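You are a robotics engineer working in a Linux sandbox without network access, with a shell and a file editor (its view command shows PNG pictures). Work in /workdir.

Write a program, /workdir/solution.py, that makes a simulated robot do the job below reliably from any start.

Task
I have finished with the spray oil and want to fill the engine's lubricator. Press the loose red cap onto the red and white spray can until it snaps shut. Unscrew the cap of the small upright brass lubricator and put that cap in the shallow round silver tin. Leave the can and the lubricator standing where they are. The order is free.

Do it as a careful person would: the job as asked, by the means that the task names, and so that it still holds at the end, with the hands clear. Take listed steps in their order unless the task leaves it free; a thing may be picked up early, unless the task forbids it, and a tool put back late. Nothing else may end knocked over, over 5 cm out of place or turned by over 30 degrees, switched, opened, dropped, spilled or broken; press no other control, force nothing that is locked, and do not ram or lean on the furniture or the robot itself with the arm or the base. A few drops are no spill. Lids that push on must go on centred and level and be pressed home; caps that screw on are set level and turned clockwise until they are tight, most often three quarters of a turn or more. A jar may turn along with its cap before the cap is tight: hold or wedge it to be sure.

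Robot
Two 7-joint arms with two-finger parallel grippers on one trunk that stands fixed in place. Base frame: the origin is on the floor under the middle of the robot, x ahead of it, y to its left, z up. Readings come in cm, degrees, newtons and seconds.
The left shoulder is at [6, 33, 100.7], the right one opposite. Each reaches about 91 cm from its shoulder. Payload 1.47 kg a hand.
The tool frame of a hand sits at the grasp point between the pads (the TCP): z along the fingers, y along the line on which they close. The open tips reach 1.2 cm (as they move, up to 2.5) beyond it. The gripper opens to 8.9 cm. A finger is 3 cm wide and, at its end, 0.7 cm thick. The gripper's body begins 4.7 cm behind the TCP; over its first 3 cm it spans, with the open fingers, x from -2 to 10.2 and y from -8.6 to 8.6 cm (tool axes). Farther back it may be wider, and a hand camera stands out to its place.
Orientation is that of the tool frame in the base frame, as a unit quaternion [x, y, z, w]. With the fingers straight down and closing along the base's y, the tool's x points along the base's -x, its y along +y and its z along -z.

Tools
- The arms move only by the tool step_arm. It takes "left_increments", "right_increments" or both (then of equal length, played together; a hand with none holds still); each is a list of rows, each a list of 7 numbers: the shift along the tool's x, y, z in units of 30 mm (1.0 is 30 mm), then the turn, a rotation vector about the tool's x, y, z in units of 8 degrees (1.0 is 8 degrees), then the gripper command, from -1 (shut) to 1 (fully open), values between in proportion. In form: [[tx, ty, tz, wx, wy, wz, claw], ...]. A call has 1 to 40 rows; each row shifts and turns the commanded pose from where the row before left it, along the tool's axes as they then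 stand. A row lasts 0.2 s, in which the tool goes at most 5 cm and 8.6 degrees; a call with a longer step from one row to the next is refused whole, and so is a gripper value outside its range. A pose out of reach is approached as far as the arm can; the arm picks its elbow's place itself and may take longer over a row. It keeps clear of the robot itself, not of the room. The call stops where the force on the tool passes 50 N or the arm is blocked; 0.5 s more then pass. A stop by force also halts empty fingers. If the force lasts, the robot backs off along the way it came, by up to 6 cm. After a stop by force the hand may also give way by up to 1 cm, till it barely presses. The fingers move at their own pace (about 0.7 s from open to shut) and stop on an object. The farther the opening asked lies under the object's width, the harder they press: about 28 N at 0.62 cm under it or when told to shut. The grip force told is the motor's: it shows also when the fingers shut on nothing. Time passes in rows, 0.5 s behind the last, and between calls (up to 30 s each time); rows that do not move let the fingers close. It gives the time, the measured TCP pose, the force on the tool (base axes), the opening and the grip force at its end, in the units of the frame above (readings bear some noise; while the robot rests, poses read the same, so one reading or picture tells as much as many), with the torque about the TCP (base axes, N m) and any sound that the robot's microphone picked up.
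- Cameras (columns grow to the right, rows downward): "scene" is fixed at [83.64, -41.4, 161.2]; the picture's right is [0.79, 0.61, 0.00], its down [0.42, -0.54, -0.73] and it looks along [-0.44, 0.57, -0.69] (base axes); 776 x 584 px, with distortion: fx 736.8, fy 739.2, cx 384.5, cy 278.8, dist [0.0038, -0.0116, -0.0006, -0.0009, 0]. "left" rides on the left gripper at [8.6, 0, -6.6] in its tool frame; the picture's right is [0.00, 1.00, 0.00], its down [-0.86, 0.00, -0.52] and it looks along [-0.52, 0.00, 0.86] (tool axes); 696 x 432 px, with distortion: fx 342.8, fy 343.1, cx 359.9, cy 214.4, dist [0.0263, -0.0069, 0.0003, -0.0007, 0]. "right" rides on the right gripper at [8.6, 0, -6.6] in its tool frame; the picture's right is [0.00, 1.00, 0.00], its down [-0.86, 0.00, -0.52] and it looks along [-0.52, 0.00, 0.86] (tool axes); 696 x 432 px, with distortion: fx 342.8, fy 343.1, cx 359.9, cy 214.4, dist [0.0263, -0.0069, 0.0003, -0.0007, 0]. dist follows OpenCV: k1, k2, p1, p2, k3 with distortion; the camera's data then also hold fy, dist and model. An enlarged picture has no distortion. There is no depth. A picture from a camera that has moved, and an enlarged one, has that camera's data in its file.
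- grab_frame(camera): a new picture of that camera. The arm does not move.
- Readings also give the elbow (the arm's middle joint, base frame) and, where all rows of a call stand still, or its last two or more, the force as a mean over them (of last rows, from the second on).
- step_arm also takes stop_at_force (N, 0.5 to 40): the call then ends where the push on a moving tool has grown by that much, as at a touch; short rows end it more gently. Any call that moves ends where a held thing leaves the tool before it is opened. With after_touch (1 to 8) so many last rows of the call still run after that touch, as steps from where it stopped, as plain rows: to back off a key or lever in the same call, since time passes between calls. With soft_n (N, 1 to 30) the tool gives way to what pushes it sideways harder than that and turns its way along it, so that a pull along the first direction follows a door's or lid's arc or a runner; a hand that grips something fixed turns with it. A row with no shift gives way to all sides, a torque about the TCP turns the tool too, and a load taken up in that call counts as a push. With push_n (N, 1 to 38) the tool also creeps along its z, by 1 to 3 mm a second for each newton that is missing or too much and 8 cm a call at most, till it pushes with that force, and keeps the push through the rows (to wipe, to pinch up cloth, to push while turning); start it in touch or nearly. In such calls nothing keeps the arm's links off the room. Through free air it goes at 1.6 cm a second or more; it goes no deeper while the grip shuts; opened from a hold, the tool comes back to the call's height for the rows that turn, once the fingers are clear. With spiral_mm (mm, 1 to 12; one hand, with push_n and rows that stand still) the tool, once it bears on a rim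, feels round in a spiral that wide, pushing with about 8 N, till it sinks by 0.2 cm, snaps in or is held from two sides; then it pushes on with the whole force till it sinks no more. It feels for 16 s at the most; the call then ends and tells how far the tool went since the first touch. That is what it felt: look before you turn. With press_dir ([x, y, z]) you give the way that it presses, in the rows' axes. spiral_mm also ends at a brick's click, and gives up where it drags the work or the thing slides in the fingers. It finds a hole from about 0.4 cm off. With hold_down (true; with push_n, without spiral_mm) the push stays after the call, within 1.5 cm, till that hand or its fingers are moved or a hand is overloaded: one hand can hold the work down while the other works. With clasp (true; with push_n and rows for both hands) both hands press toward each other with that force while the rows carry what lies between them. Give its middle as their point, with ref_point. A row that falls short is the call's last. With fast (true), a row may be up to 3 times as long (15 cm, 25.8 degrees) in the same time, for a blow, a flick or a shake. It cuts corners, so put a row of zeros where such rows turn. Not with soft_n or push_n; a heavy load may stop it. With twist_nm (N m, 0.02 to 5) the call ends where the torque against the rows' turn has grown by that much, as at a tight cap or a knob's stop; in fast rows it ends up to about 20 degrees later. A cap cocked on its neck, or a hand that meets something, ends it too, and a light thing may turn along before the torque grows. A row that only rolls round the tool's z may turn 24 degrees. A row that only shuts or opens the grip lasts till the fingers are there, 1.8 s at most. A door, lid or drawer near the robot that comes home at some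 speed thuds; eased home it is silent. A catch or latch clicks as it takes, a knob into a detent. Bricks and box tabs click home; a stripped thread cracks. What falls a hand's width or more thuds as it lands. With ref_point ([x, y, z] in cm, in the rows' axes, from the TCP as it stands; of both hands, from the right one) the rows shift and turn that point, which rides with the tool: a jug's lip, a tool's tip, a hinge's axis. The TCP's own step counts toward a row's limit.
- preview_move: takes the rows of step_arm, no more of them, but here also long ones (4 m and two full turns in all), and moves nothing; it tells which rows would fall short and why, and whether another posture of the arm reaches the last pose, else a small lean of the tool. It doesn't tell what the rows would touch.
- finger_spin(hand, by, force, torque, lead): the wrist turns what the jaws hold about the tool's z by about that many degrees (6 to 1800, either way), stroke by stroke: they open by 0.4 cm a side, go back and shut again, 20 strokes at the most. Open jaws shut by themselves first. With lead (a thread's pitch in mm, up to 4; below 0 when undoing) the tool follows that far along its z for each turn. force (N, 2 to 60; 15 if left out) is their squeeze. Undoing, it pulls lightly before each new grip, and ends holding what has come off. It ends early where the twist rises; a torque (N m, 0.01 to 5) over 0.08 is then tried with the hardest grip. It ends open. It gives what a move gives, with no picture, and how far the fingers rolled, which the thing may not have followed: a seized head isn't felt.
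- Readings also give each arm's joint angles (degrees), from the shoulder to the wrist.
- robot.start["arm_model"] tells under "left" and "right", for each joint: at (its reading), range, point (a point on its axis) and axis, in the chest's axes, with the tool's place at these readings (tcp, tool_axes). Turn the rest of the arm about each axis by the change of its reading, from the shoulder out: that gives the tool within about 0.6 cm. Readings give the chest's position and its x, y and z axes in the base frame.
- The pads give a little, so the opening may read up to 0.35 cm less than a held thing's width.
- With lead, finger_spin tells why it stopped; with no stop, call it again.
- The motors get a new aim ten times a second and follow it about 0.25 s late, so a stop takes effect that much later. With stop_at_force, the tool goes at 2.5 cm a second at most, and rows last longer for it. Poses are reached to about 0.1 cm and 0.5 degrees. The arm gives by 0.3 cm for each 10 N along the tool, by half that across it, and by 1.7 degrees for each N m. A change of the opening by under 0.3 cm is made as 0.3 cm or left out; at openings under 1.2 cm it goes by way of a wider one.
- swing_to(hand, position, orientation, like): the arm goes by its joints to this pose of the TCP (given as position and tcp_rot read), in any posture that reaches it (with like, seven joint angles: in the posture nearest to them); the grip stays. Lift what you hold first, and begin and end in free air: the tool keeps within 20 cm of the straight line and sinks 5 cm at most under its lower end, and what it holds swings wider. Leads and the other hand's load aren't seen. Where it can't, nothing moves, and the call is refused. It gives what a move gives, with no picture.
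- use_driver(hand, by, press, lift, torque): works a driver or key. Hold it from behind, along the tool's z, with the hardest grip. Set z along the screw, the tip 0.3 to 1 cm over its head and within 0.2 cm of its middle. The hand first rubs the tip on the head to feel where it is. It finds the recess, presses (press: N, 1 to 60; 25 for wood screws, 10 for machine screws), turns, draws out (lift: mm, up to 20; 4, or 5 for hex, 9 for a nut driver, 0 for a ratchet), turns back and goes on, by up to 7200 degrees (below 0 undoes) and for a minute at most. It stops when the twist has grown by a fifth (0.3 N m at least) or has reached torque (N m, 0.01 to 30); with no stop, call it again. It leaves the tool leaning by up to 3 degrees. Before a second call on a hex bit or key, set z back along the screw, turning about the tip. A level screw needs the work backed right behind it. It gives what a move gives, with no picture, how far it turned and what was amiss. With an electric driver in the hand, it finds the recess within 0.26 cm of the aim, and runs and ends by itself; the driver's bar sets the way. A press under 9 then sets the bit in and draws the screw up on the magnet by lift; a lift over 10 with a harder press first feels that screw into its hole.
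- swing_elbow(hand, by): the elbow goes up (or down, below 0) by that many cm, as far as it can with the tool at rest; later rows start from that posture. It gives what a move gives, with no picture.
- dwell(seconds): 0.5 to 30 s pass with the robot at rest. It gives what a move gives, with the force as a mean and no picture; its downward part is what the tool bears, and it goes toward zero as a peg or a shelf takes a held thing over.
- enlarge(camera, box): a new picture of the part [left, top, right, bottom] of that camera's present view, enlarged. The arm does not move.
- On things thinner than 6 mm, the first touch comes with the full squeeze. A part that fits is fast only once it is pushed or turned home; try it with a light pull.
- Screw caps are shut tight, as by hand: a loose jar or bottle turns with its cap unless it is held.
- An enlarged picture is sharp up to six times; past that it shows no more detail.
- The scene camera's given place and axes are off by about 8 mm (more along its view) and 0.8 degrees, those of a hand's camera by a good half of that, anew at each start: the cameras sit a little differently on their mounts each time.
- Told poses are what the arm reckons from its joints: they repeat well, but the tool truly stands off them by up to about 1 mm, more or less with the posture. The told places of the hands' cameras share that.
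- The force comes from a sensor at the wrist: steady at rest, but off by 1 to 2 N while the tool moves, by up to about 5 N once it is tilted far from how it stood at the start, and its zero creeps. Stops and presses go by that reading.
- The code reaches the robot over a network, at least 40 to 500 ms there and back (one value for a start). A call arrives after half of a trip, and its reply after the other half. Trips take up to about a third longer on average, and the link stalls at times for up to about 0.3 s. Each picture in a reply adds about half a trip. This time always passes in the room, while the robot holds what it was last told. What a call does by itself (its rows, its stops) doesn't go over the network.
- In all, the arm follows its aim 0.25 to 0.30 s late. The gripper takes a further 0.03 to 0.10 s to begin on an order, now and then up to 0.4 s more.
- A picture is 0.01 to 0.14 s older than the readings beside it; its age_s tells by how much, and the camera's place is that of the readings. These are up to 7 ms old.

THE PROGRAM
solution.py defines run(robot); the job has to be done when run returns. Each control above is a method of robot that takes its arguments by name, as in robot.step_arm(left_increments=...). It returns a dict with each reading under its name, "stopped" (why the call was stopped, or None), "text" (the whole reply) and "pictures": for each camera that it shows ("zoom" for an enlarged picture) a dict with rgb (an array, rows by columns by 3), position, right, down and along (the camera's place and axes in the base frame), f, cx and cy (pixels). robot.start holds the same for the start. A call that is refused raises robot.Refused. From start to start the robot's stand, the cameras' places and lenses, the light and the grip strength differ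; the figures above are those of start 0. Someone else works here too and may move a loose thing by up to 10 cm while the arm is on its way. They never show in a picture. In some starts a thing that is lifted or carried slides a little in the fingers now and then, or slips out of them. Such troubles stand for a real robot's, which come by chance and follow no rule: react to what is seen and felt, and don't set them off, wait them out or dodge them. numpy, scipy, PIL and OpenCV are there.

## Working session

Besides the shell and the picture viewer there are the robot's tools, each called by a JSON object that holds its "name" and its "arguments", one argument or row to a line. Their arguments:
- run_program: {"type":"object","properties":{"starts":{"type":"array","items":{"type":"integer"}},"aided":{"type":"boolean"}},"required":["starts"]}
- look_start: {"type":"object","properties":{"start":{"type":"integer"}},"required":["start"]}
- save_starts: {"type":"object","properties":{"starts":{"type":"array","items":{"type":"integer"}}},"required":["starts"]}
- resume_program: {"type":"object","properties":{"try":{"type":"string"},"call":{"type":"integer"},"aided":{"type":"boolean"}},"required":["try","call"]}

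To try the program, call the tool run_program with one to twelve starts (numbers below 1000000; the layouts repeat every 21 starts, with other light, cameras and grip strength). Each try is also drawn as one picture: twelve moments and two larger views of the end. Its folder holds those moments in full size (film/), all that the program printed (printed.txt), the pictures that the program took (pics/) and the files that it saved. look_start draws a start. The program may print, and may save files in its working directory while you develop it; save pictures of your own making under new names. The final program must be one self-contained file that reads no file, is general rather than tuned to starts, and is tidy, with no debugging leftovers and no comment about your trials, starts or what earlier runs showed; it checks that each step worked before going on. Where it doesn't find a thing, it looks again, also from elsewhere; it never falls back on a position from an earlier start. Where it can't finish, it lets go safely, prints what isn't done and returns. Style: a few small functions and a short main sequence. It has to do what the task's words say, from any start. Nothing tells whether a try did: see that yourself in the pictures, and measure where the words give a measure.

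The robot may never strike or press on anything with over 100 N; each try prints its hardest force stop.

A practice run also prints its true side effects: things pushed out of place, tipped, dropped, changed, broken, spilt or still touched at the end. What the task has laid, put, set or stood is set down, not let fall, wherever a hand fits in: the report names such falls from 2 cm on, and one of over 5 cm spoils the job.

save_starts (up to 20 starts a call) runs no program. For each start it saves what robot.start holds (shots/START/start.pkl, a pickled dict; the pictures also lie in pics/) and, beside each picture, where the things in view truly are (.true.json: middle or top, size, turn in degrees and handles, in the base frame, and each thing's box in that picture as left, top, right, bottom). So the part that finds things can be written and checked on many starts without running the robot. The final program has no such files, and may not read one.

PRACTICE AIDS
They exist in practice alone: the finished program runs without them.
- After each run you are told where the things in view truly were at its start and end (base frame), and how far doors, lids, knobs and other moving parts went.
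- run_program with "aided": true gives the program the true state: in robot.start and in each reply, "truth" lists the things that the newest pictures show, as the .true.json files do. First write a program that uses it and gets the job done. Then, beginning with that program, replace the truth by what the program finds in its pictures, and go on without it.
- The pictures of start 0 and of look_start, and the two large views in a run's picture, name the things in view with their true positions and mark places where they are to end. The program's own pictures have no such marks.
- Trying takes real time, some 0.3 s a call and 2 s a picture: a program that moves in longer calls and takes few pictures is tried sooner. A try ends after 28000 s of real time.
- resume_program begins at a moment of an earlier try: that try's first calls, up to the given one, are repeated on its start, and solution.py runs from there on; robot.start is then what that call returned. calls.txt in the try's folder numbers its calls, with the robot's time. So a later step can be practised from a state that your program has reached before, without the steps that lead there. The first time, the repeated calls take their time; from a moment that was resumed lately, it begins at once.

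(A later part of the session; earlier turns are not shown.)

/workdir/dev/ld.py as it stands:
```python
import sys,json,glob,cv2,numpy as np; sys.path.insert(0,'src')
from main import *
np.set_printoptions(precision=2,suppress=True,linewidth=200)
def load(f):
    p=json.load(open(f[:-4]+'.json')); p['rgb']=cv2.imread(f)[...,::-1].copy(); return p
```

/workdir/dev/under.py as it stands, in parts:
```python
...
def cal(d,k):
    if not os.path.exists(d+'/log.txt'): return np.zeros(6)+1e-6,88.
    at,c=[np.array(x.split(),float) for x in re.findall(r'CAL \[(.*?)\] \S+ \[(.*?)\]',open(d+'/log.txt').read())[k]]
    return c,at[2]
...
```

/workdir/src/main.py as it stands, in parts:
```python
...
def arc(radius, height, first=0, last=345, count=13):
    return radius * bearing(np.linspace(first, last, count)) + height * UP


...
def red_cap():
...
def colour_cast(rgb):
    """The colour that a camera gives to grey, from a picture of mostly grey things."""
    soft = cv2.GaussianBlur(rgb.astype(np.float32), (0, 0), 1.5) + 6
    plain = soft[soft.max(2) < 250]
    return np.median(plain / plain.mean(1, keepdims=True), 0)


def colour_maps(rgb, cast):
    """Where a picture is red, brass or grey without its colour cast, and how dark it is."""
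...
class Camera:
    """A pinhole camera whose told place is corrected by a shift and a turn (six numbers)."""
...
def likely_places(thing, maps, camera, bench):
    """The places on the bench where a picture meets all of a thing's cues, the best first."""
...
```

```bash
cd /workdir && wc -l src/main.py && cat src/main.py
```

```text
704 src/main.py
"""Press the red cap onto the spray can; unscrew the lubricator's cap and lay it in the tin.

Lengths are in cm, angles in degrees and forces in newtons. A hand's attitude is given by its
yaw (the bearing of its camera) and its dip (how far the fingers point below the horizontal).
"""
from dataclasses import dataclass, replace
from functools import partial

import cv2
import numpy as np
from scipy.ndimage import binary_fill_holes, label, map_coordinates
from scipy.optimize import least_squares
from scipy.spatial.transform import Rotation

UP = np.array([0.0, 0.0, 1.0])
BENCH_GUESS = 88.0    # first guess at the bench's height; each hand measures it
TRAVEL = 23.0         # at this height over the bench a hand clears everything on it
AIM = 14.0            # things are viewed this far off the fingers' direction, clear of a load
OPEN = 8.87
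TCP = np.zeros(3)
CORNER = np.array([1.55, 0.0, 2.5])    # the fingertips' corner on the camera's side, tool frame
HAND_BOXES = np.array([[[-1.6, -5.5, -2], [1.6, 5.5, 2.5]], [[-2.1, -8.6, -8], [2.1, 8.6, -2]],
                       [[-5.3, -5.3, -30], [3.8, 5.3, -7]], [[3, -2.5, -9.5], [10.2, 2.5, -6]]])
CAN_SHOULDER, CAN_TOP = 13.0, 16.2


class Trouble(Exception):
    """A step has not worked."""


# ---------------------------------------------------------------- geometry

def bearing(yaw):
    yaw = np.radians(yaw)
    return np.stack([np.cos(yaw), np.sin(yaw), 0 * yaw], -1)


def attitude(yaw, dip):
    """The tool's axes as the columns of a matrix."""
    cos, sin = np.cos(np.radians(dip)), np.sin(np.radians(dip))
    x, z = bearing(yaw) * sin + UP * cos, bearing(yaw) * cos - UP * sin
    return np.column_stack([x, np.cross(z, x), z])


def near_angle(angle, middle):
    return middle + (angle - middle + 180) % 360 - 180


def apart(a, b):
    return np.linalg.norm((a - b)[..., :2], axis=-1)


def arc(radius, height, first=0, last=345, count=13):
    return radius * bearing(np.linspace(first, last, count)) + height * UP


def rings(*profile):
    return np.concatenate([arc(radius, height, 0, 356, 90) for radius, height in profile])


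def can_clearance(can, position, axes):
    """The room between the spray can and a hand at this pose."""
    spine = (can.at + np.arange(CAN_TOP)[:, None] * UP - position) @ axes
    nearest = np.clip(spine[:, None], HAND_BOXES[:, 0], HAND_BOXES[:, 1])
    return np.linalg.norm(spine[:, None] - nearest, axis=-1).min() - can.radius


# ---------------------------------------------------------------- what the things look like

@dataclass
class Thing:
    """A round thing on the bench; its points are given from the middle of its foot.

    A cue (map, inner, outer) says that a picture's map is higher at the inner points than at
    the outer ones; their angle 0 faces the camera. The outline runs round `sharp` and `faint`,
    and is only measured where it runs along `sharp`.
    """
    name: str
    radius: float
    height: float
    cues: list
    sharp: np.ndarray = None
    faint: np.ndarray = None
    least_score: float = 0.5
    most_misfit: float = 0.1
    at: np.ndarray = None
    yaw: float = 0.0


def red_cap():
    return Thing("red cap", 3.3, 4.6, [
        ("red", arc(1.8, 4.6), None),
        ("red", arc(2.8, 4.6, 90, 270), arc(3.8, 4.6, 90, 270)),
        ("red", arc(2.8, 4.6, -80, 80), arc(3.9, 0, -80, 80))],
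        sharp=rings((3.23, 4.15), (3.2, 4.32), (3.1, 4.47), (2.95, 4.57), (2.78, 4.6)),
        faint=rings((3.23, 0)))


def spray_can():
    return Thing("spray can", 3.3, 2.0, [
        ("red", arc(3.25, 0.9, -60, 60), arc(3.8, 0, -60, 60)),
        ("grey", arc(3.25, 6.5, -70, 70), None)],
        sharp=rings((3.25, 0.35)), faint=rings((4.6, 6)))


def lubricator():
    pipe = [arc(radius, along)[:, ::-1] + 2.59 * UP
            for radius, along in ((0.15, 2.15), (0.32, 1.85), (0.32, 1.4))]
    body = rings((1.06, 0.02), (1.08, 3.4), (0.98, 4.04), (0.86, 4.17), (0, 4.3))
    return Thing("lubricator", 2.2, 4.3, [
        ("brass", np.linspace((0.8, 0, 0.3), (0.8, 0, 4), 9), None),
        ("brass", arc(0.6, 4.1, 90, 270), arc(1.5, 4.1, 90, 270)),
        ("brass", arc(0.6, 4.1, -90, 90), arc(1.6, 0, -90, 90))],
        sharp=np.concatenate([body, *pipe]), faint=arc(0, 1), least_score=0.4)


def brass_cap():
    return Thing("lubricator's cap", 1.6, 1.1, [
        ("brass", arc(0.3, 0.6), None), ("brass", arc(0.6, 0.6), arc(1.6, 0.5)),
        ("grey", arc(1.7, 0.5), None)],
        sharp=rings((0.9, 0.1), (0.9, 0.9)), faint=arc(0, 0.5), most_misfit=0.3)


def silver_tin():
    sides = [0, 1, 2, -3, -2, -1]
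    return Thing("tin", 3.05, 1.6, [
        ("dark", arc(2.9, 1.3, 100, 260, 17), arc(3.35, 1.6, 100, 260, 17)),
        ("dim", arc(2.0, 0.1, 100, 260), arc(3.5, 1.6, 100, 260)),
        ("dim", arc(1.0, 0.1, -80, 80), arc(3.8, 0, -80, 80)),
        ("dim", arc(2.9, 1.3, 75, 285, 15)[sides], arc(3.4, 1.6, 75, 285, 15)[sides]),
        ("grey", arc(2.0, 0.1), None), ("grey", arc(2.9, 1.3, 100, 260), None)],
        least_score=0.6)


# ---------------------------------------------------------------- pictures

COMPASS = bearing(np.arange(0, 360, 10))[:, :2].T


def colour_cast(rgb):
    """The colour that a camera gives to grey, from a picture of mostly grey things."""
    soft = cv2.GaussianBlur(rgb.astype(np.float32), (0, 0), 1.5) + 6
    plain = soft[soft.max(2) < 250]
    return np.median(plain / plain.mean(1, keepdims=True), 0)


def colour_maps(rgb, cast):
    """Where a picture is red, brass or grey without its colour cast, and how dark it is."""
    soft = cv2.GaussianBlur(rgb.astype(np.float32), (0, 0), 0.8) + 6
    burnt_out = soft > 252
    soft /= cast
    soft = np.where(burnt_out, soft.max(2, keepdims=True), soft)
    r, g, b = soft.transpose(2, 0, 1)
    darkness = -np.log(soft.max(2))
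    brass = (g - b > 0.17 * g) & (r >= g) & (g - b > 0.3 * (r - g)) & (r > 30)
    maps = {"red": (r - g > 0.25 * r) & (g - b < 0.5 * (r - g)) & (r > 35),
            "brass": binary_fill_holes(brass),    # glare leaves holes in it
            "grey": soft.min(2) > 0.7 * soft.max(2),
            "dark": darkness / 0.45, "dim": darkness / 0.15}
    return {name: layer.astype(np.float32) for name, layer in maps.items()}


class Camera:
    """A pinhole camera whose told place is corrected by a shift and a turn (six numbers)."""

    def __init__(self, picture, correction):
        self.origin = np.array(picture["position"])
        self.axes = np.column_stack([picture[key] for key in ("right", "down", "along")])
        self.origin = self.origin + self.axes @ correction[:3]
        self.axes = self.axes @ Rotation.from_rotvec(correction[3:], degrees=True).as_matrix()
        self.focal, self.middle = picture["f"], np.array([picture["cx"], picture["cy"]])
        self.size = np.array(picture["rgb"].shape[1::-1])

    def slopes(self, points):
        local = (points - self.origin) @ self.axes
        return local[..., :2] / np.maximum(local[..., 2:], 0.1)

    def pixels(self, points):
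        return self.slopes(points) * self.focal + self.middle

    def on_level(self, pixels, height):
        rays = np.column_stack([(pixels - self.middle) / self.focal, np.ones(len(pixels))])
        rays = rays @ self.axes.T
        rays = rays[rays[:, 2] < -0.3]
        return self.origin + rays * (height - self.origin[2]) / rays[:, 2:]


def likely_places(thing, maps, camera, bench):
    """The places on the bench where a picture meets all of a thing's cues, the best first."""
    lattice = np.mgrid[:camera.size[0]:3, :camera.size[1]:3].reshape(2, -1).T
    places = camera.on_level(lattice, bench)
    towards = (camera.origin - places) * (1, 1, 0)
    towards /= np.linalg.norm(towards, axis=1, keepdims=True) + 1e-9
    frames = np.stack([towards, np.cross(UP, towards), 0 * towards + UP], 1)
    scores = np.ones(len(places))
    for name, inner, outer in thing.cues:
        def sample(points):
            pixels = camera.pixels(places[:, None] + points @ frames)
            return map_coordinates(maps[name].T, pixels.T, order=1, cval=np.nan)
        rise = sample(inner) - (0 if outer is None else sample(outer))
        scores *= np.nan_to_num(rise).clip(0, 1).mean(0)
        keep = scores > 0.3
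        places, frames, scores = places[keep], frames[keep], scores[keep]
    found = []
    while len(places) and len(found) < 4:
        same = apart(places, places[scores.argmax()]) < 1.5 * thing.radius
        found.append((places[same & (scores > 0.95 * scores.max())].mean(0), scores.max()))
        places, scores = places[~same], scores[~same]
    return found


def outline(thing, place, maps, camera):
    """How far the thing's colour reaches in each direction of a picture."""
    shell = place + rings((thing.radius + 0.5, -0.3), (thing.radius + 0.5, thing.height + 0.3))
    hull = cv2.convexHull(camera.pixels(shell).astype(np.int32))
    blobs = label(cv2.morphologyEx(maps[thing.cues[0][0]], cv2.MORPH_OPEN, np.ones((3, 3))))[0]
    inside = cv2.fillConvexPoly(np.zeros(blobs.shape, np.uint8), hull, 1)
    share = np.bincount(blobs.ravel(), inside.ravel()) / np.bincount(blobs.ravel())
    mask = (blobs > 0) & (inside > 0) & (share[blobs] > 0.25)
    pixels = np.vstack([np.argwhere(mask)[:, ::-1], camera.pixels(place + thing.height / 2 * UP)])
    return ((pixels - camera.middle) / camera.focal @ COMPASS).max(0)


def outline_misfit(thing, place, yaw, sights, correction):
    """By how much the outlines seen differ from those of the thing at this place."""
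    turn = Rotation.from_euler("z", yaw, degrees=True).as_matrix()
    points = place + np.concatenate([thing.sharp, thing.faint]) @ turn.T
    misfits = []
    for picture, seen in sights:
        camera = Camera(picture, correction)
        reach = camera.slopes(points) @ COMPASS
        depth = (place - camera.origin) @ camera.axes[:, 2]
        misfits.append((seen - reach.max(0)) * depth * (reach.argmax(0) < len(thing.sharp)))
    return np.concatenate(misfits)


def fit_outlines(thing, place, yaws, sights, correction, height_doubt, camera_doubt):
    """The place, yaw and camera correction that explain the outlines best, and what is left."""
    def misfit(x):
        return outline_misfit(thing, x[:3], x[3], sights, x[4:])

    def solve(guess):
        return least_squares(lambda x: np.r_[misfit(x) / 0.1, (x - guess) / doubt], guess,
                             x_scale=doubt, loss="soft_l1", max_nfev=25)
    doubt = np.r_[10, 10, height_doubt, 300, [camera_doubt] * 6]
    best = min((solve(np.r_[place, yaw, correction]) for yaw in yaws), key=lambda s: s.cost).x
    rest = misfit(best)
    rest = rest[rest != 0]
    return best[:3], best[3], best[4:], np.sqrt(np.mean(rest ** 2)) if len(rest) > 4 else np.inf


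# ---------------------------------------------------------------- an arm with its camera

class Arm:
    def __init__(self, robot, side, readings):
        self.robot, self.side, self.readings = robot, side, readings
        self.sign = 1 if side == "left" else -1
        self.middle_yaw = 180 + 165 * self.sign    # the wrist turns half round either way from here
        self.claw = 1.0
        self.heard = ""
        self.refuge = None    # while a thing is carried: a place, yaw and dip to set it down at
        self.bench = BENCH_GUESS
        self.correction = np.zeros(6)
        picture = robot.start["pictures"][side]
        self.lens = (picture["position"] - self.point()) @ self.axes()
        self.cast = colour_cast(picture["rgb"])

    def read(self, name):
        return self.readings[f"{self.side}_{name}"]

    def axes(self):
        return Rotation.from_quat(self.read("tcp_rot")).as_matrix()

    def point(self, part=TCP):
        return self.read("position") + self.axes() @ part

    def angles(self):
        """The hand's yaw, counted the way that its wrist can turn, and its dip."""
        x, y, z = self.axes().T
        yaw = near_angle(np.degrees(np.arctan2(y[0], -y[1])), self.middle_yaw)
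        return yaw, np.degrees(np.arctan2(-z[2], x[2]))

    def rows(self, target, yaw, dip, part, stride):
        """Rows that take a part of the hand straight to the target."""
        position, axes = self.point(), self.axes()
        first, last = np.r_[self.point(part), self.angles()], np.r_[target, yaw, dip]
        count = max(np.linalg.norm((last - first)[:3]) / stride, np.abs(last - first)[3:].sum() / 7)
        rows = []
        for stage in np.linspace(first, last, int(count) + 2)[1:]:
            next_axes = attitude(*stage[3:])
            next_position = stage[:3] - next_axes @ part
            turn = Rotation.from_matrix(axes.T @ next_axes).as_rotvec(degrees=True)
            rows.append(np.r_[(next_position - position) @ axes / 3, turn / 8, self.claw].tolist())
            position, axes = next_position, next_axes
        return rows

    def play(self, rows, **options):
        """Play the rows; True if they ended at a touch that was asked for."""
        self.readings.update(self.robot.step_arm(**{f"{self.side}_increments": rows}, **options))
        self.heard += str(self.readings.pop("heard", None) or "")
        stopped = self.readings["stopped"] or ""
        if "left the tool" in stopped or self.refuge and self.read("finger_gap") < 0.5:
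            raise Trouble("a thing has slipped out of the fingers")
        if stopped and not options:
            raise Trouble(f"the {self.side} arm was {stopped}")
        return bool(stopped)

    def go(self, target, yaw, dip, part=TCP, touch=None):
        """Move to a pose; with `touch`, stop at that force and tell whether it came."""
        rows = self.rows(target, yaw, dip, part, 0.25 if touch else 3.5)
        options = {"stop_at_force": touch} if touch else {}
        return any(self.play(rows[i:i + 40], **options) for i in range(0, len(rows), 40))

    def reach(self, target, yaw, dip, part=TCP):
        """Move to a pose through free air and make sure that the hand is there."""
        for _ in range(4):
            self.go(target, yaw, dip, part)
            if np.linalg.norm(self.point(part) - target) < 0.25:
                return
        raise Trouble(f"the {self.side} arm cannot reach {target.round()}")

    def rise(self, by):
        self.go(self.point() + by * UP, *self.angles())

    def rise_to(self, height):
        for _ in range(2):
            if self.point()[2] < height - 1:
                self.rise(height - self.point()[2])

    def park(self, yaw=None):
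        """Go up and back to a place before the shoulder, where every yaw is within reach."""
        self.rise_to(self.bench + TRAVEL)
        yaw = np.clip(yaw or self.angles()[0], self.middle_yaw - 140, self.middle_yaw + 140)
        self.go(np.array([40, 34 * self.sign, self.bench + 30]), yaw, 90)

    def travel(self, target, yaw, dip):
        """Go up first and then across; for a wide turn, go by way of the parking place."""
        self.rise_to(min(target[2], self.bench + TRAVEL))
        if abs(yaw - self.angles()[0]) > 130:
            self.park()
            self.park(yaw)
        self.go(target, yaw, dip)

    def swing(self, target, yaw, dip, posture):
        """Go through free air to a pose, with the joints as near to this posture as they can be."""
        turn = Rotation.from_matrix(attitude(yaw, dip)).as_quat()
        self.readings.update(self.robot.swing_to(hand=self.side, position=target, like=posture,
                                                 orientation=turn.tolist()))

    def touch_down(self, spot, yaw, dip):
        """Lower the fingertips' corner to the spot, where the hand should just meet a surface."""
        self.go(spot - 0.9 * UP, yaw, dip, CORNER, touch=2.5)
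        if abs((self.point(CORNER) - spot)[2]) > 0.7:
            raise Trouble(f"the {self.side} fingers did not touch down where they should")

    def grip(self, gap):
        """Ask for this opening and tell the one that was reached."""
        self.claw = 2 * min(gap / OPEN, 1) - 1
        self.play([[0.0] * 6 + [self.claw]])
        return self.read("finger_gap")

    def release(self, by):
        self.refuge = None
        self.grip(self.read("finger_gap") + by)

    def face(self, thing, yaw, dip):
        """Bring the camera to where it looks at the thing from this attitude."""
        ray = attitude(yaw, dip + AIM)[:, 2]
        start = thing.at + thing.height / 2 * UP - attitude(yaw, dip) @ self.lens
        self.travel(start + ray * (self.bench + TRAVEL - start[2]) / ray[2], yaw, dip)

    def glance(self, thing):
        """The camera as it stands and the places in its view where the thing may be."""
        picture = self.robot.grab_frame(camera=self.side)["pictures"][self.side]
        camera, maps = Camera(picture, self.correction), colour_maps(picture["rgb"], self.cast)
        return camera, likely_places(thing, maps, camera, self.bench)

    def look_for(self, thing):
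        """Note where the thing is, if it can be seen from here, and return that sight of it."""
        wide, places = self.glance(thing)
        for rough, _ in places:
            if thing.at is not None and apart(rough, thing.at) > 20:
                continue
            corners = wide.pixels(rough + rings((thing.radius + 3, 0), (thing.radius + 3, 4)))
            box = np.r_[corners.min(0).clip(0), np.minimum(corners.max(0), wide.size)]
            zoom = self.robot.enlarge(camera=self.side, box=box.astype(int).tolist())
            sight = self.measure(thing, zoom["pictures"]["zoom"])
            if sight:
                return sight
        return None

    def measure(self, thing, picture):
        camera, maps = Camera(picture, self.correction), colour_maps(picture["rgb"], self.cast)
        for place, score in likely_places(thing, maps, camera, self.bench):
            sight, yaw, misfit = (picture, None), 0, 0
            if thing.sharp is not None:
                sight = picture, outline(thing, place, maps, camera)
                doubt = 0.01 if self.correction.any() else 1
                place, yaw, _, misfit = fit_outlines(thing, place, range(0, 360, 72), [sight],
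                                                     self.correction, doubt, 0.001)
            if score > thing.least_score and misfit < thing.most_misfit:
                thing.at, thing.yaw = place, yaw
                return sight
        return None


# ---------------------------------------------------------------- finding things

def search(arm, thing):
    """Look for the thing from one place after another; True if it is seen."""
    for x, y, dip in ((48, 18, 100), (42, 3, 110), (55, 8, 90), (52, 32, 90), (42, 15, 80)):
        arm.travel(np.array([x, y * arm.sign, arm.bench + 32]), 180 + 15 * arm.sign, dip)
        if arm.look_for(thing):
            return True
    return False


def find(arm, *things):
    for thing in things:
        if not search(arm, thing):
            raise Trouble(f"the {thing.name} is not to be seen")


def locate(arm, thing, yaw, dip):
    """Measure the thing's place from close by; follow it if it has been moved, and go round it
    if something hides it."""
    turn = 55 * np.sign(arm.middle_yaw - yaw)
    for _ in range(6):
        expected = thing.at
        arm.face(thing, yaw, dip)
        sight = arm.look_for(thing)
        if not sight:
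            find(arm, thing)
            yaw = near_angle(yaw + turn, arm.middle_yaw)
        elif apart(thing.at, expected) < 3:
            return sight
    raise Trouble(f"the {thing.name} cannot be measured")


def calibrate(arm, thing, views):
    """Look at a thing from all round to learn how the camera sits and how high the bench is."""
    sights = [locate(arm, thing, yaw, dip) for yaw, dip in views]
    place, yaw, correction, misfit = fit_outlines(thing, thing.at, [thing.yaw], sights,
                                                  np.zeros(6), 5, 0.45)
    if misfit > 0.08:
        raise Trouble(f"the views of the {thing.name} do not agree")
    thing.at, thing.yaw, arm.correction, arm.bench = place, yaw, correction, place[2]


def is_seen_in_place(arm, thing, least_score=0):
    return any(apart(place, thing.at) < 1.3 and score > least_score
               for place, score in arm.glance(thing)[1])


def check_it_has_stayed(arm, thing):
    """A last look before a touch: the thing is still where the hand is going."""
    if not is_seen_in_place(arm, thing):
        raise Trouble(f"the {thing.name} is no longer where it was")


# ---------------------------------------------------------------- the spray can

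CAP_GRIP = 3.5    # the red cap is held this far over its lower edge
CAP_YAW, CAP_DIP = -125, 110


def pick_up_red_cap(arm, cap, can):
    def room(yaw):
        return min(2, can_clearance(can, cap.at + CAP_GRIP * UP, attitude(yaw, CAP_DIP)))
    arm.grip(OPEN)
    locate(arm, cap, CAP_YAW, CAP_DIP)
    spot, yaw = cap.at + CAP_GRIP * UP, max(range(CAP_YAW, 170, 20), key=room)
    arm.travel(cap.at + TRAVEL * UP, yaw, CAP_DIP)
    arm.reach(spot + 5 * UP, yaw, CAP_DIP)
    check_it_has_stayed(arm, cap)
    if arm.go(spot, yaw, CAP_DIP, touch=5):
        raise Trouble("a finger met something beside the red cap")
    if not 5.3 < arm.grip(0) < 6.9:
        raise Trouble("the fingers missed the red cap")
    arm.refuge = cap.at, yaw, CAP_DIP


def put_red_cap_on(arm, can):
    """Lower the cap onto the can's shoulder and press it down in the grip."""
    arm.rise_to(arm.bench + TRAVEL)
    if not is_seen_in_place(arm, can):
        locate(arm, can, CAP_YAW, CAP_DIP)
    seat = can.at + (CAN_SHOULDER + CAP_GRIP) * UP
    arm.travel(can.at + TRAVEL * UP, CAP_YAW, CAP_DIP)
    arm.reach(seat + 4 * UP, CAP_YAW, CAP_DIP)
    met = arm.go(seat - 1.5 * UP, CAP_YAW, CAP_DIP, touch=3)
    if not met or arm.point()[2] > seat[2] + 1.2:
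        raise Trouble("the red cap does not come down on the can's shoulder")
    arm.go(seat - 4 * UP, CAP_YAW, CAP_DIP, touch=20)
    arm.release(OPEN)


def press_red_cap_home(arm, cap, can):
    """Square a cap that sits loose on the can by grips from two sides; then press on its top."""
    arm.travel(can.at + TRAVEL * UP, CAP_YAW, 90)
    arm.grip(OPEN)
    for yaw in (CAP_YAW, CAP_YAW + 90):
        if arm.go(can.at + (CAN_SHOULDER + CAP_GRIP) * UP, yaw, 90, touch=3):
            raise Trouble("the red cap hangs askew on the can")
        arm.grip(0)
        arm.grip(OPEN)
    arm.rise_to(arm.bench + TRAVEL)
    arm.grip(3)
    top = can.at + CORNER[0] * bearing(yaw) + (CAN_SHOULDER + cap.height) * UP
    arm.touch_down(top, yaw, 90)
    arm.go(top - 5 * UP, yaw, 90, CORNER, touch=32)
    arm.rise(2)


def check_red_cap_is_on(arm, can):
    locate(arm, can, CAP_YAW, CAP_DIP)
    skirt = ("red", arc(can.radius, CAN_SHOULDER + 1.5, -50, 50), None)
    if not is_seen_in_place(arm, replace(can, cues=[*can.cues, skirt])):
        raise Trouble("the red cap is not seen on the can")


def cap_the_can(arm, cap, can):
    find(arm, can)
    if search(arm, cap):
        if not arm.correction.any():
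            calibrate(arm, cap, [(165, 115), (130, 90), (20, 70), (-50, 90), (CAP_YAW, CAP_DIP)])
        locate(arm, can, CAP_YAW, CAP_DIP)
        pick_up_red_cap(arm, cap, can)
        put_red_cap_on(arm, can)
    check_red_cap_is_on(arm, can)
    if "snap" not in arm.heard:
        press_red_cap_home(arm, cap, can)
    if "snap" not in arm.heard:
        raise Trouble("the red cap has not snapped on")


# ---------------------------------------------------------------- the lubricator

HOLD_DIP, TURN_DIP = 23, 120    # the hands lean apart, so that both fit on the small lubricator
STROKE = 22                     # the turning hand swings this far to either side
BODY_YAW, BODY_DIP = 490, 112
TIN_YAW, TIN_DIP = 505, 108
WRIST_UP = [45, -16, -5, 120, 60, 20, -70]    # keeps the holding arm's wrist off the bench


def hold_lubricator(arm, body, can):
    """Take the body by its flanges, with its pipe between the fingers, and keep it down."""
    def room(yaw):
        hand = body.at - 2 * bearing(yaw) + 2 * UP
        return min(0.2, can_clearance(can, hand, attitude(yaw, HOLD_DIP)))
    arm.grip(4.5)
    find(arm, can)
    yaws = near_angle(body.yaw + 180, 45) + np.linspace(-29, 29, 5)
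    yaw = max(sorted(yaws, key=lambda y: abs(y - 45)), key=room)
    spot = body.at + 1.2 * bearing(yaw) + 2.8 * UP
    arm.swing([48, 5, arm.bench + 34], 60, HOLD_DIP, WRIST_UP)
    arm.go(spot + TRAVEL * UP, yaw, HOLD_DIP, CORNER)
    arm.reach(spot + 5 * UP, yaw, HOLD_DIP, CORNER)
    check_it_has_stayed(arm, body)
    arm.touch_down(spot, yaw, HOLD_DIP)
    arm.rise(0.1)
    if not 1.8 < arm.grip(0) < 2.4:
        raise Trouble("the fingers missed the lubricator")
    arm.rise(-0.8)


def comes_loose(arm, unloaded):
    """Pull lightly upward: a cap that is off its thread follows and takes no force."""
    for _ in range(4):
        arm.rise(0.4)
        if arm.read("force")[2] < unloaded - 2.5:
            return False
    return True


def unscrew(arm, body, yaw):
    """Turn the cap stroke by stroke until a light pull takes it off."""
    def pose(swing, lift):
        spot = body.at + 0.3 * bearing(yaw + swing) + (height + lift) * UP
        return spot, yaw + swing, TURN_DIP, CORNER
    height = 3.5
    arm.grip(3.2)
    arm.face(body, yaw, 100)
    if not arm.look_for(body):
        check_it_has_stayed(arm, body)
    arm.go(*pose(-STROKE, TRAVEL - 6))
    for _ in range(40):
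        arm.grip(3.2)
        arm.reach(*pose(-STROKE, 1.0))
        unloaded = arm.read("force")[2]
        arm.go(*pose(-STROKE, 0))
        gap = arm.grip(0)
        if gap < 1.8:
            raise Trouble("the fingers missed the lubricator's cap")
        if gap > 2.12:    # they have caught the flange under the cap
            height += 0.1
            continue
        arm.go(*pose(STROKE, 0))
        if comes_loose(arm, unloaded):
            return
    raise Trouble("the lubricator's cap does not come off")


def take_cap_off(left, right, body, can):
    locate(left, body, BODY_YAW, BODY_DIP)
    left.park()
    hold_lubricator(right, body, can)
    yaw = right.angles()[0] + 360
    unscrew(left, body, yaw)
    left.refuge = body.at + 8 * bearing(yaw), TIN_YAW, TIN_DIP


def pick_up_brass_cap(arm, cap, body, tin):
    def room(yaw):
        tips = cap.at + 2 * bearing(np.array([yaw - 90, yaw + 90]))
        return min(2.5, *(apart(tips, other.at).min() - other.radius for other in (body, tin)))
    arm.grip(3.4)
    yaw = max((TIN_YAW, 475, 445, 205, 235), key=room)
    spot = cap.at + 0.8 * bearing(yaw) + 0.3 * UP
    arm.travel(spot + TRAVEL * UP, yaw, TIN_DIP)
    arm.reach(spot + 5 * UP, yaw, TIN_DIP, CORNER)
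    arm.touch_down(spot, yaw, TIN_DIP)
    arm.rise(0.1)
    if not 0.8 < arm.grip(0) < 2.4:
        raise Trouble("the fingers missed the lubricator's cap")
    arm.refuge = cap.at, yaw, TIN_DIP
    arm.rise(6)


def lay_in_tin(arm, tin):
    spot = tin.at + 0.8 * bearing(TIN_YAW) + 0.5 * UP
    arm.reach(spot + 2 * UP, TIN_YAW, TIN_DIP, CORNER)
    arm.touch_down(spot, TIN_YAW, TIN_DIP)
    arm.release(0.6)


def lies_in_tin(arm, cap, tin):
    locate(arm, tin, TIN_YAW, TIN_DIP)
    locate(arm, cap, TIN_YAW, TIN_DIP)
    return apart(cap.at, tin.at) < 2.4


def is_open(arm, body):
    arm.face(body, BODY_YAW, BODY_DIP)
    bore = ("dark", arc(0.2, 3.4), arc(0.9, 3.4))
    return is_seen_in_place(arm, replace(body, cues=[*body.cues, bore]), least_score=0.65)


def open_the_lubricator(left, right, body, cap, tin, can):
    if not left.correction.any():
        find(left, tin, body)
        calibrate(left, body, [(195, 120), (230, 90), (340, 70), (400, 90), (BODY_YAW, BODY_DIP)])
    may_be_off = cap.at is not None
    if may_be_off and search(left, cap):
        if lies_in_tin(left, cap, tin):
            return
        pick_up_brass_cap(left, cap, body, tin)
    elif may_be_off and is_open(left, body):
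        raise Trouble("the lubricator's cap is not to be seen")
    else:
        locate(left, tin, TIN_YAW, TIN_DIP)
        cap.at = body.at
        take_cap_off(left, right, body, can)
    lay_in_tin(left, tin)
    withdraw(right)
    cap.at = tin.at
    if not lies_in_tin(left, cap, tin):
        raise Trouble("the lubricator's cap has missed the tin")


# ---------------------------------------------------------------- the job

def withdraw(*arms):
    """Set down whatever is carried, let go and take the hands away."""
    for arm in arms:
        if arm.refuge and arm.read("finger_gap") > 0.5:
            place, yaw, dip = arm.refuge
            arm.travel(place + TRAVEL * UP, yaw, dip)
            arm.go(place, yaw, dip, touch=3)
        arm.release(2)
        arm.park()


def attempt(robot, lack, *steps):
    """Run the steps, and begin them again if one fails; if it is no use, tell what is lacking."""
    for _ in range(5):
        try:
            for step in steps:
                step()
            return
        except (Trouble, robot.Refused) as trouble:
            print(f"Trouble: {trouble}")
    print(f"Not done: {lack}")


def run(robot):
    readings = dict(robot.start)
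    left, right = Arm(robot, "left", readings), Arm(robot, "right", readings)
    can, clear = spray_can(), partial(withdraw, left, right)
    attempt(robot, "the red cap is not snapped onto the spray can",
            clear, partial(cap_the_can, right, red_cap(), can))
    attempt(robot, "the lubricator's cap is not in the tin", clear,
            partial(open_the_lubricator, left, right, lubricator(), brass_cap(), silver_tin(), can))
    attempt(robot, "the hands are not clear", clear)
```

```bash
cd /workdir && cat dev/turn.py && cat dev/x9.py && cat dev/xh.py && cat src/dbg.py && cat mk.sh ends.sh && cat dev/x6.py
```

```text
LOW_DIP = 23
def turn_over(arm, cap, yaw, part):
    arm.travel(cap.at + TRAVEL * UP, yaw, 90)
    arm.grip(2 * cap.radius + 1.4)
    for middle, dip in ((cap.height / 2, 110), (cap.radius, 95)):
        arm.reach(cap.at + (middle + 6) * UP, yaw, LOW_DIP, part)
        arm.go(cap.at + middle * UP, yaw, LOW_DIP, part, touch=3)
        SAY(arm, 'down')
        if abs(arm.grip(0) / 2 - cap.radius) > 0.2 * cap.radius:
            raise Trouble(f"the fingers missed the {cap.name}")
        SAY(arm, 'grip')
        arm.rise(2.5)
        arm.reach(cap.at + (cap.radius + 1.5) * UP, yaw, dip, part)
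        arm.go(cap.at, yaw, dip, part, touch=2.5)
        SAY(arm, 'set')
        arm.grip(2 * cap.radius + 1.4)
        arm.rise(6)
        SAY(arm, 'free')

def SAY(arm, tag):
    T = {t['name']: t for t in arm.robot.grab_frame(camera=arm.side).get("truth", [])}
    t = T.get("lid" if arm.side == "right" else "lubricator cap")
    print(tag, arm.point(), arm.read("finger_gap"), 'touch' if arm.readings["stopped"] else '', t and (t['centre'], t['tilt']), end=' | ' if tag != 'free' else '\n')

def run(robot):
    np.set_printoptions(precision=1, suppress=True, linewidth=200)
    R = dict(robot.start); left, a = Arm(robot, "left", R), Arm(robot, "right", R)
    withdraw(left, a)
    cap = red_cap(); find(a, cap)
    calibrate(a, cap, [(165, 115), (130, 90), (20, 70), (-50, 90), (CAP_YAW, CAP_DIP)])
    for i in range(2):
        turn_over(a, cap, 55, np.array([0, 0, 0.4]))
        locate(a, cap, CAP_YAW, CAP_DIP)
        print(cap.at)

def setup(robot, side="right", claw=-1.0):
    np.set_printoptions(precision=2, suppress=True, linewidth=200)
    R = dict(robot.start); R.update(robot.dwell(seconds=0.5)); robot.start.update(R)
    robot.start["pictures"] = {s: robot.grab_frame(camera=s)["pictures"][s] for s in (side,)}
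    a = Arm(robot, side, R); a.claw = claw
    def truth(tag=''):
        T = {t['name']: t for c in (side, "scene") for t in robot.grab_frame(camera=c).get("truth", [])}
        print(tag, a.point(), a.read('force'), a.read('finger_gap'), [(T[n]['centre'], T[n]['tilt']) for n in ("lid", "penetrating oil can") if n in T], a.heard, (a.readings["stopped"] or "")[:20])
    truth('start')
    return a, truth


# ---- dev wrapper
_run = run
def run(robot):
    np.set_printoptions(precision=2, suppress=True, linewidth=220)
    log = open('log.txt', 'w'); T = {}
    def P(*a): print(*a, file=log, flush=True)
    def note(r):
        for t in r.get('truth') or []: T[t['name']] = t
    def tr(n):
        t = T.get(n); return '' if not t else f"{n[:3]}{n[-3:]} {t['centre']} y{t['yaw']} t{t['tilt']}"
    import inspect
    def who(): return next(f.function for f in inspect.stack()[2:] if 'self' not in f.frame.f_locals and not f.function.startswith(('<', '_')))
    note(robot.start)
    play, measure, look = Arm.play, Arm.measure, Arm.look_for
    def _play(s, rows, **o):
        try: return play(s, rows, **o)
        finally:
            R = s.readings; p, A = s.point(), s.axes(); w = who(); note(R)
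            other = 'right' if s.side == 'left' else 'left'
            x = ''
            if robot.start.get('truth') and w in ('pick_up_red_cap', 'put_red_cap_on') and s.claw < 0:
                note(robot.grab_frame(camera='right')); x = tr('lid') + ' ' + tr('penetrating oil can') + f" rel {np.array(T['lid']['centre']) - p}"
            if w in ("unscrew", "hold_lubricator", "lay_in_tin", "comes_loose", "pick_up_brass_cap"):
                p = p + A @ CORNER
                x = f"| o F{R[other+'_force']} g{R[other+'_finger_gap']} z{R[other+'_position'][2]}"
                if SPY and robot.start.get('truth'): note(robot.grab_frame(camera='right' if w != 'lay_in_tin' else 'left')); x += ' ' + tr('brass lubricator') + ' ' + tr('lubricator cap')
            P(f"{R['time_s']:.0f} {w} {s.side[0]} n{len(rows)} {p} {np.round(s.angles())} F{s.read('force')} Mz{s.read('moment')[2]} g{s.read('finger_gap')} J{np.round(s.read('joint angles')).astype(int).tolist() if w in ('hold_lubricator',) else round(s.read('joint angles')[6])} {'STOP '+R['stopped'][:60] if R['stopped'] else ''} {s.heard} {x}")
    def _measure(s, thing, pic):
        cam, maps = Camera(pic, s.correction), colour_maps(pic['rgb'], s.cast)
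        r = measure(s, thing, pic)
        P('   measure', thing.name, [round(float(c), 2) for _, c in likely_places(thing, maps, cam, s.bench)], bool(r), thing.at, round(thing.yaw), 'misfit %.3f' % last[0])
        return r
    last = [0]
    global fit_outlines
    fit = fit_outlines
    def fit_outlines(*a):
        r = fit(*a); last[0] = r[3]
        if len(a[3]) > 1: P('   CAL', *r)
        return r
    Arm.play, Arm.measure = _play, _measure
    _run(robot)
SPY = False
#!/bin/bash
# mk.sh [spy|clean]
if [ "$1" = clean ]; then cp src/main.py solution.py; else cat src/main.py src/dbg.py > solution.py; fi
if [ "$1" = spy ]; then echo "SPY = True" >> solution.py; fi
python3 -m py_compile solution.py
#!/bin/bash
# ends.sh RUN... : montage of each try's last enlarged picture
python3 - "$@" <<'PY'
import sys,glob,cv2,numpy as np
T=[]
for r in sys.argv[1:]:
    for d in sorted(glob.glob(f'runs/{r}_start*')):
        z=sorted(glob.glob(d+'/pics/*zoom.png'))[-1]; im=cv2.imread(z); h,w=im.shape[:2]; im=im[:,w//2-h//2:w//2+h//2]
        im=cv2.resize(im,(130,130),interpolation=cv2.INTER_AREA); cv2.putText(im,d.split('start')[1],(2,12),0,.45,(255,0,0),1); T.append(im)
T+=[T[0]*0]*(-len(T)%12)
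cv2.imwrite('m.png',np.vstack([np.hstack(T[i:i+12]) for i in range(0,len(T),12)]))
PY

import zlib
_play = Arm.play
_left = {}
SEED = 1
def _play2(s, rows, **o):
    if s.refuge and s.side not in _left:
        rng = np.random.default_rng(zlib.crc32(str(s.cast).encode()) + SEED)
        _left[s.side] = rng.uniform(0, 33 if s.side == "right" else 23) if s.side in SIDES else 1e9
    if s.refuge and _left[s.side] > 0 and not o:
        for i, r in enumerate(rows):
            _left[s.side] -= 3 * np.linalg.norm(r[:3])
            if _left[s.side] <= 0:
                claw = 2 * (7.4 if s.side == "right" else 2.7) / OPEN - 1
                rows = [list(r) for r in rows[:i + 3]]
                for r in rows[max(i - 2, 0):]: r[6] = claw
                s.readings.update(s.robot.step_arm(**{f"{s.side}_increments": rows}))
                s.refuge = None
                s.robot.dwell(seconds=2)
                T = {t['name']: t for c in (s.side, "scene") for t in s.robot.grab_frame(camera=c)["truth"]}
                t = T.get("lid" if s.side == "right" else "lubricator cap")
                print(s.side, s.point().round(), t and (t['centre'], t['tilt']))
                raise Trouble("injected")
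    return _play(s, rows, **o)
Arm.play = _play2
SIDES = ("left",)
```

```bash
cd /workdir && ls runs | tail -40 && for s in 0 2 5; do echo == $s; cat runs/041_start$s/printed.txt | head -20; wc -l runs/041_start$s/calls.txt; grep -n dwell runs/041_start$s/calls.txt; done; cat dev/under.py; cat dev/under2.py; cat dev/bore.py
```

```text
039_start3
039_start4
039_start5
039_start6
039_start7
039_start8
039_start9
040_start102
040_start104
040_start105
040_start109
040_start2
040_start23
040_start50
040_start7
041_start0
041_start1
041_start2
041_start3
041_start4
041_start5
041_start6
041_start7
041_start8
041_start9
042_start15
042_start21
042_start27
042_start3
042_start33
042_start39
042_start50
042_start54
042_start9
043_start111
043_start112
043_start113
044_start0
044_start1
044_start50
== 0
left [71. 19. 95.] ([60.2, 26.2, 88.5], 180)
Trouble: injected
278 runs/041_start0/calls.txt
233:233 313.3 s dwell
== 2
left [74. 21. 94.] ([79.0, 18.0, 88.3], 180)
Trouble: injected
271 runs/041_start2/calls.txt
226:226 349.2 s dwell
== 5
left [74. 20. 95.] ([66.7, 26.8, 88.5], 180)
Trouble: injected
278 runs/041_start5/calls.txt
233:233 325.2 s dwell
from ld import *
import re, os, pickle
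from multiprocessing import Pool
class FA: measure=Arm.measure
def brass(): return replace(brass_cap(),radius=1.0)
U={'red':[("dark",arc(2.2,4.6,110,250),arc(3.3,3.0,-60,60))],
   'brass':[("dim",arc(0.75,0.92,-60,60),arc(0.4,1.1,-60,60)),("dim",arc(0.75,0.92,-60,60),arc(0.93,0.7,-60,60)),("dark",arc(0.75,0.92,-60,60),arc(0.4,1.1,-60,60))]}
C=[]
def cal(d,k):
    if not os.path.exists(d+'/log.txt'): return np.zeros(6)+1e-6,88.
    at,c=[np.array(x.split(),float) for x in re.findall(r'CAL \[(.*?)\] \S+ \[(.*?)\]',open(d+'/log.txt').read())[k]]
    return c,at[2]
Z=lambda d: sorted(glob.glob(d+'/pics/*zoom.png'))
for d in sorted(glob.glob('runs/029_*')+glob.glob('runs/038_*')+glob.glob('runs/042_*')):
    C.append(('red',0,d,Z(d)[6])); C.append(('red',0,d,Z(d)[3+len(C)%3]))
    C.append(('brass',int(d.endswith('start27')),d,Z(d)[-1]))
for s in (0,1,50): d=f'runs/044_start{s}'; C+=[('red',1,d,Z(d)[-2]),('red',0,d,Z(d)[-1])]
d='runs/039_start5'; C+=[('red',1,d,Z(d)[i]) for i in (12,14)]
for s in (0,2,4,5,7,9): d=f'runs/041_start{s}'; C.append(('brass',1,d,Z(d)[-1]))
for s in (0,2,5): d=f'runs/041_start{s}'; C.append(('brass',1,d,Z(d)[-3]))
d='runs/042_start27'; C+=[('brass',u,d,f'{d}/pics/{n}_zoom.png') for n,u in ((273,0),(283,0),(304,1),(314,1))]
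def one(c):
    k,u,d,z=c; a=FA(); side='right' if k=='red' else 'left'
    a.cast=colour_cast(load(f'{d}/pics/000_{side}.png')['rgb']); a.correction,a.bench=cal(d,k=='brass')
    p=load(z); t=red_cap() if k=='red' else brass()
    if not a.measure(t,p): return None
    m=colour_maps(p['rgb'],a.cast); cam=Camera(p,a.correction)
    tw=(cam.origin-t.at)*(1,1,0); tw/=np.linalg.norm(tw); F=np.stack([tw,np.cross(UP,tw),UP]); out=[]
    for name,i,o in U[k]:
        sm=lambda P: map_coordinates(m[name].T,cam.pixels(t.at+P@F).T,order=1,cval=np.nan)
        out.append(np.nan_to_num(sm(i)-sm(o)).clip(0,1).mean())
    out.append(max([s for _,s in likely_places(replace(t,cues=[*t.cues,*U[k][:2]]),m,cam,a.bench)],default=0))
    return out
if __name__=='__main__':
    R=Pool(os.cpu_count()).map(one,C,1)
    for k in U:
        for u in (0,1):
            X=np.array([r for c,r in zip(C,R) if c[:2]==(k,u) and r is not None]); print(k,u,len(X),'lost',[c[3] for c,r in zip(C,R) if c[:2]==(k,u) and r is None])
            print(np.sort(X,0)[-5:].T if u==0 else X.T)
from under import *
st=arc(0.75,0.92,-60,60)
V={'red':[[("dark",arc(2.4,4.6,120,240),arc(3.3,3.5,-60,60))],[("dim",arc(2.4,4.6,120,240),arc(3.3,3.5,-60,60))],[("dark",arc(2.4,4.6,120,240),arc(1.8,4.6,-60,60))],[("dark",arc(2.4,4.6,120,240),arc(1.0,4.6,-60,60))],[("dark",arc(2.4,4.6,140,220),arc(2.4,4.6,-40,40))]],
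 'brass':[[("dark",st,arc(0.4,1.1,-60,60)),("dark",st,arc(0.93,0.7,-60,60))],
          [("dark",st,arc(0.4,1.1,-60,60)),("dark",st,arc(0.93,0.7,-60,60)),("brass",arc(1,0.35,-60,60),None)],
          [("dim",st,arc(0.4,1.1,-60,60)),("dim",st,arc(0.93,0.7,-60,60)),("brass",arc(1,0.35,-60,60),None)],
          [("dark",st,arc(0.4,1.1,-60,60)),("brass",arc(1,0.25,-60,60),None)],
          [("dark",arc(0.75,0.92,-70,70),arc(0.5,1.1,-70,70)),("brass",arc(1,0.25,-60,60),None),("brass",arc(0.65,1.1,120,240),None)]]}
def one(c):
    k,u,d,z=c; side='right' if k=='red' else 'left'
    cast=colour_cast(load(f'{d}/pics/000_{side}.png')['rgb']); corr,bench=cal(d,k=='brass')
    p=load(z); t=red_cap() if k=='red' else brass(); m=colour_maps(p['rgb'],cast); cam=Camera(p,corr)
    return [max([s for _,s in likely_places(replace(t,cues=[*t.cues,*v]),m,cam,bench)],default=0) for v in V[k]]
if __name__=='__main__':
    R=Pool(os.cpu_count()).map(one,C,1)
    for k in U:
        for u in (0,1):
            X=np.array([r for c,r in zip(C,R) if c[:2]==(k,u)]); print(k,u,len(X))
            print(np.sort(X,0)[-8:].T if u==0 else X.T)
from ld import *
import pickle, re
S=pickle.load(open('dev/tinset.pkl','rb'))
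B=lubricator()
bore=replace(B,cues=[*B.cues,("dark",arc(0.2,3.4),arc(0.9,3.4))])
def test(f,c,cast,at):
    p=load(f); cam=Camera(p,c); q=cam.pixels(at)
    if not(250<q[0]<450 and 50<q[1]<260 and 24<cam.origin[2]-88<28): return
    m=colour_maps(p['rgb'],cast)
    L=[round(float(s),2) for a,s in likely_places(bore,m,cam,88.) if apart(a,at)<1.3]
    return L, p['rgb'][int(q[1])-30:int(q[1])+50,int(q[0])-40:int(q[0])+40,::-1]
ims=[];out=[]
for d in ('runs/039_start2','runs/039_start1','runs/039_start7','runs/038_start100','runs/029_start50'):
    log=open(d+'/log.txt').read()
    at,c=[np.array(x.split(),float) for x in re.findall(r'CAL \[(.*?)\] \S+ \[(.*?)\]',log)[1]]
    cast=colour_cast(load(d+'/pics/000_left.png')['rgb'])
    for f in sorted(glob.glob(d+'/pics/*_left.png'))[1:]:
        r=test(f,c,cast,at)
        if r:
            im=cv2.resize(r[1],(110,110)); cv2.putText(im,str(r[0]),(2,12),0,.45,(255,0,0),1); ims.append(im)
ims+=[ims[0]*0]*(-len(ims)%12)
cv2.imwrite('m.png',np.vstack([np.hstack(ims[i:i+12]) for i in range(0,len(ims),12)]))
```

```bash
cd /workdir && python3 dev/bore.py && cat > dev/under3.py <<'EOF'
from under import *
A=("dark",arc(2.4,4.6,120,240),arc(3.3,3.5,-60,60)); B=("dark",arc(2.4,4.6,140,220),arc(2.4,4.6,-40,40))
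V=[[A],[B],[A,B],[("dark",arc(2.4,4.6,140,220),arc(3.3,3.8,-40,40))],[("dark",arc(2.7,4.3,140,220),arc(2.4,4.6,-40,40))],[("dark",arc(2.0,4.6,140,220),arc(2.6,4.6,-40,40))]]
def one(c):
    k,u,d,z=c; side='right'
    cast=colour_cast(load(f'{d}/pics/000_{side}.png')['rgb']); corr,bench=cal(d,0)
    p=load(z); t=red_cap(); m=colour_maps(p['rgb'],cast); cam=Camera(p,corr)
    return [max([s for _,s in likely_places(replace(t,cues=[*t.cues,*v]),m,cam,bench)],default=0) for v in V]
if __name__=='__main__':
    C=[c for c in C if c[0]=='red']
    R=Pool(os.cpu_count()).map(one,C,1)
    for u in (0,1):
        X=np.array([r for c,r in zip(C,R) if c[1]==u]); print(u,len(X))
        print(np.sort(X,0)[-8:].T if u==0 else X.T)
    print([c[3] for c in C if c[1]==1])
EOF
cd /workdir && PYTHONPATH=dev python3 dev/under3.py
```

```text
Traceback (most recent call last):
  File "/workdir/dev/under3.py", line 1, in <module>
    from under import *
  File "/workdir/dev/under.py", line 1, in <module>
    from ld import *
  File "/workdir/dev/ld.py", line 1, in <module>
    import sys,json,glob,cv2,numpy as np; sys.path.insert(0,'src')
    ^^^^^^^^^^^^^^^^^^^^^^^^^^^^^^^^^^^^
ModuleNotFoundError: No module named 'cv2'
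```

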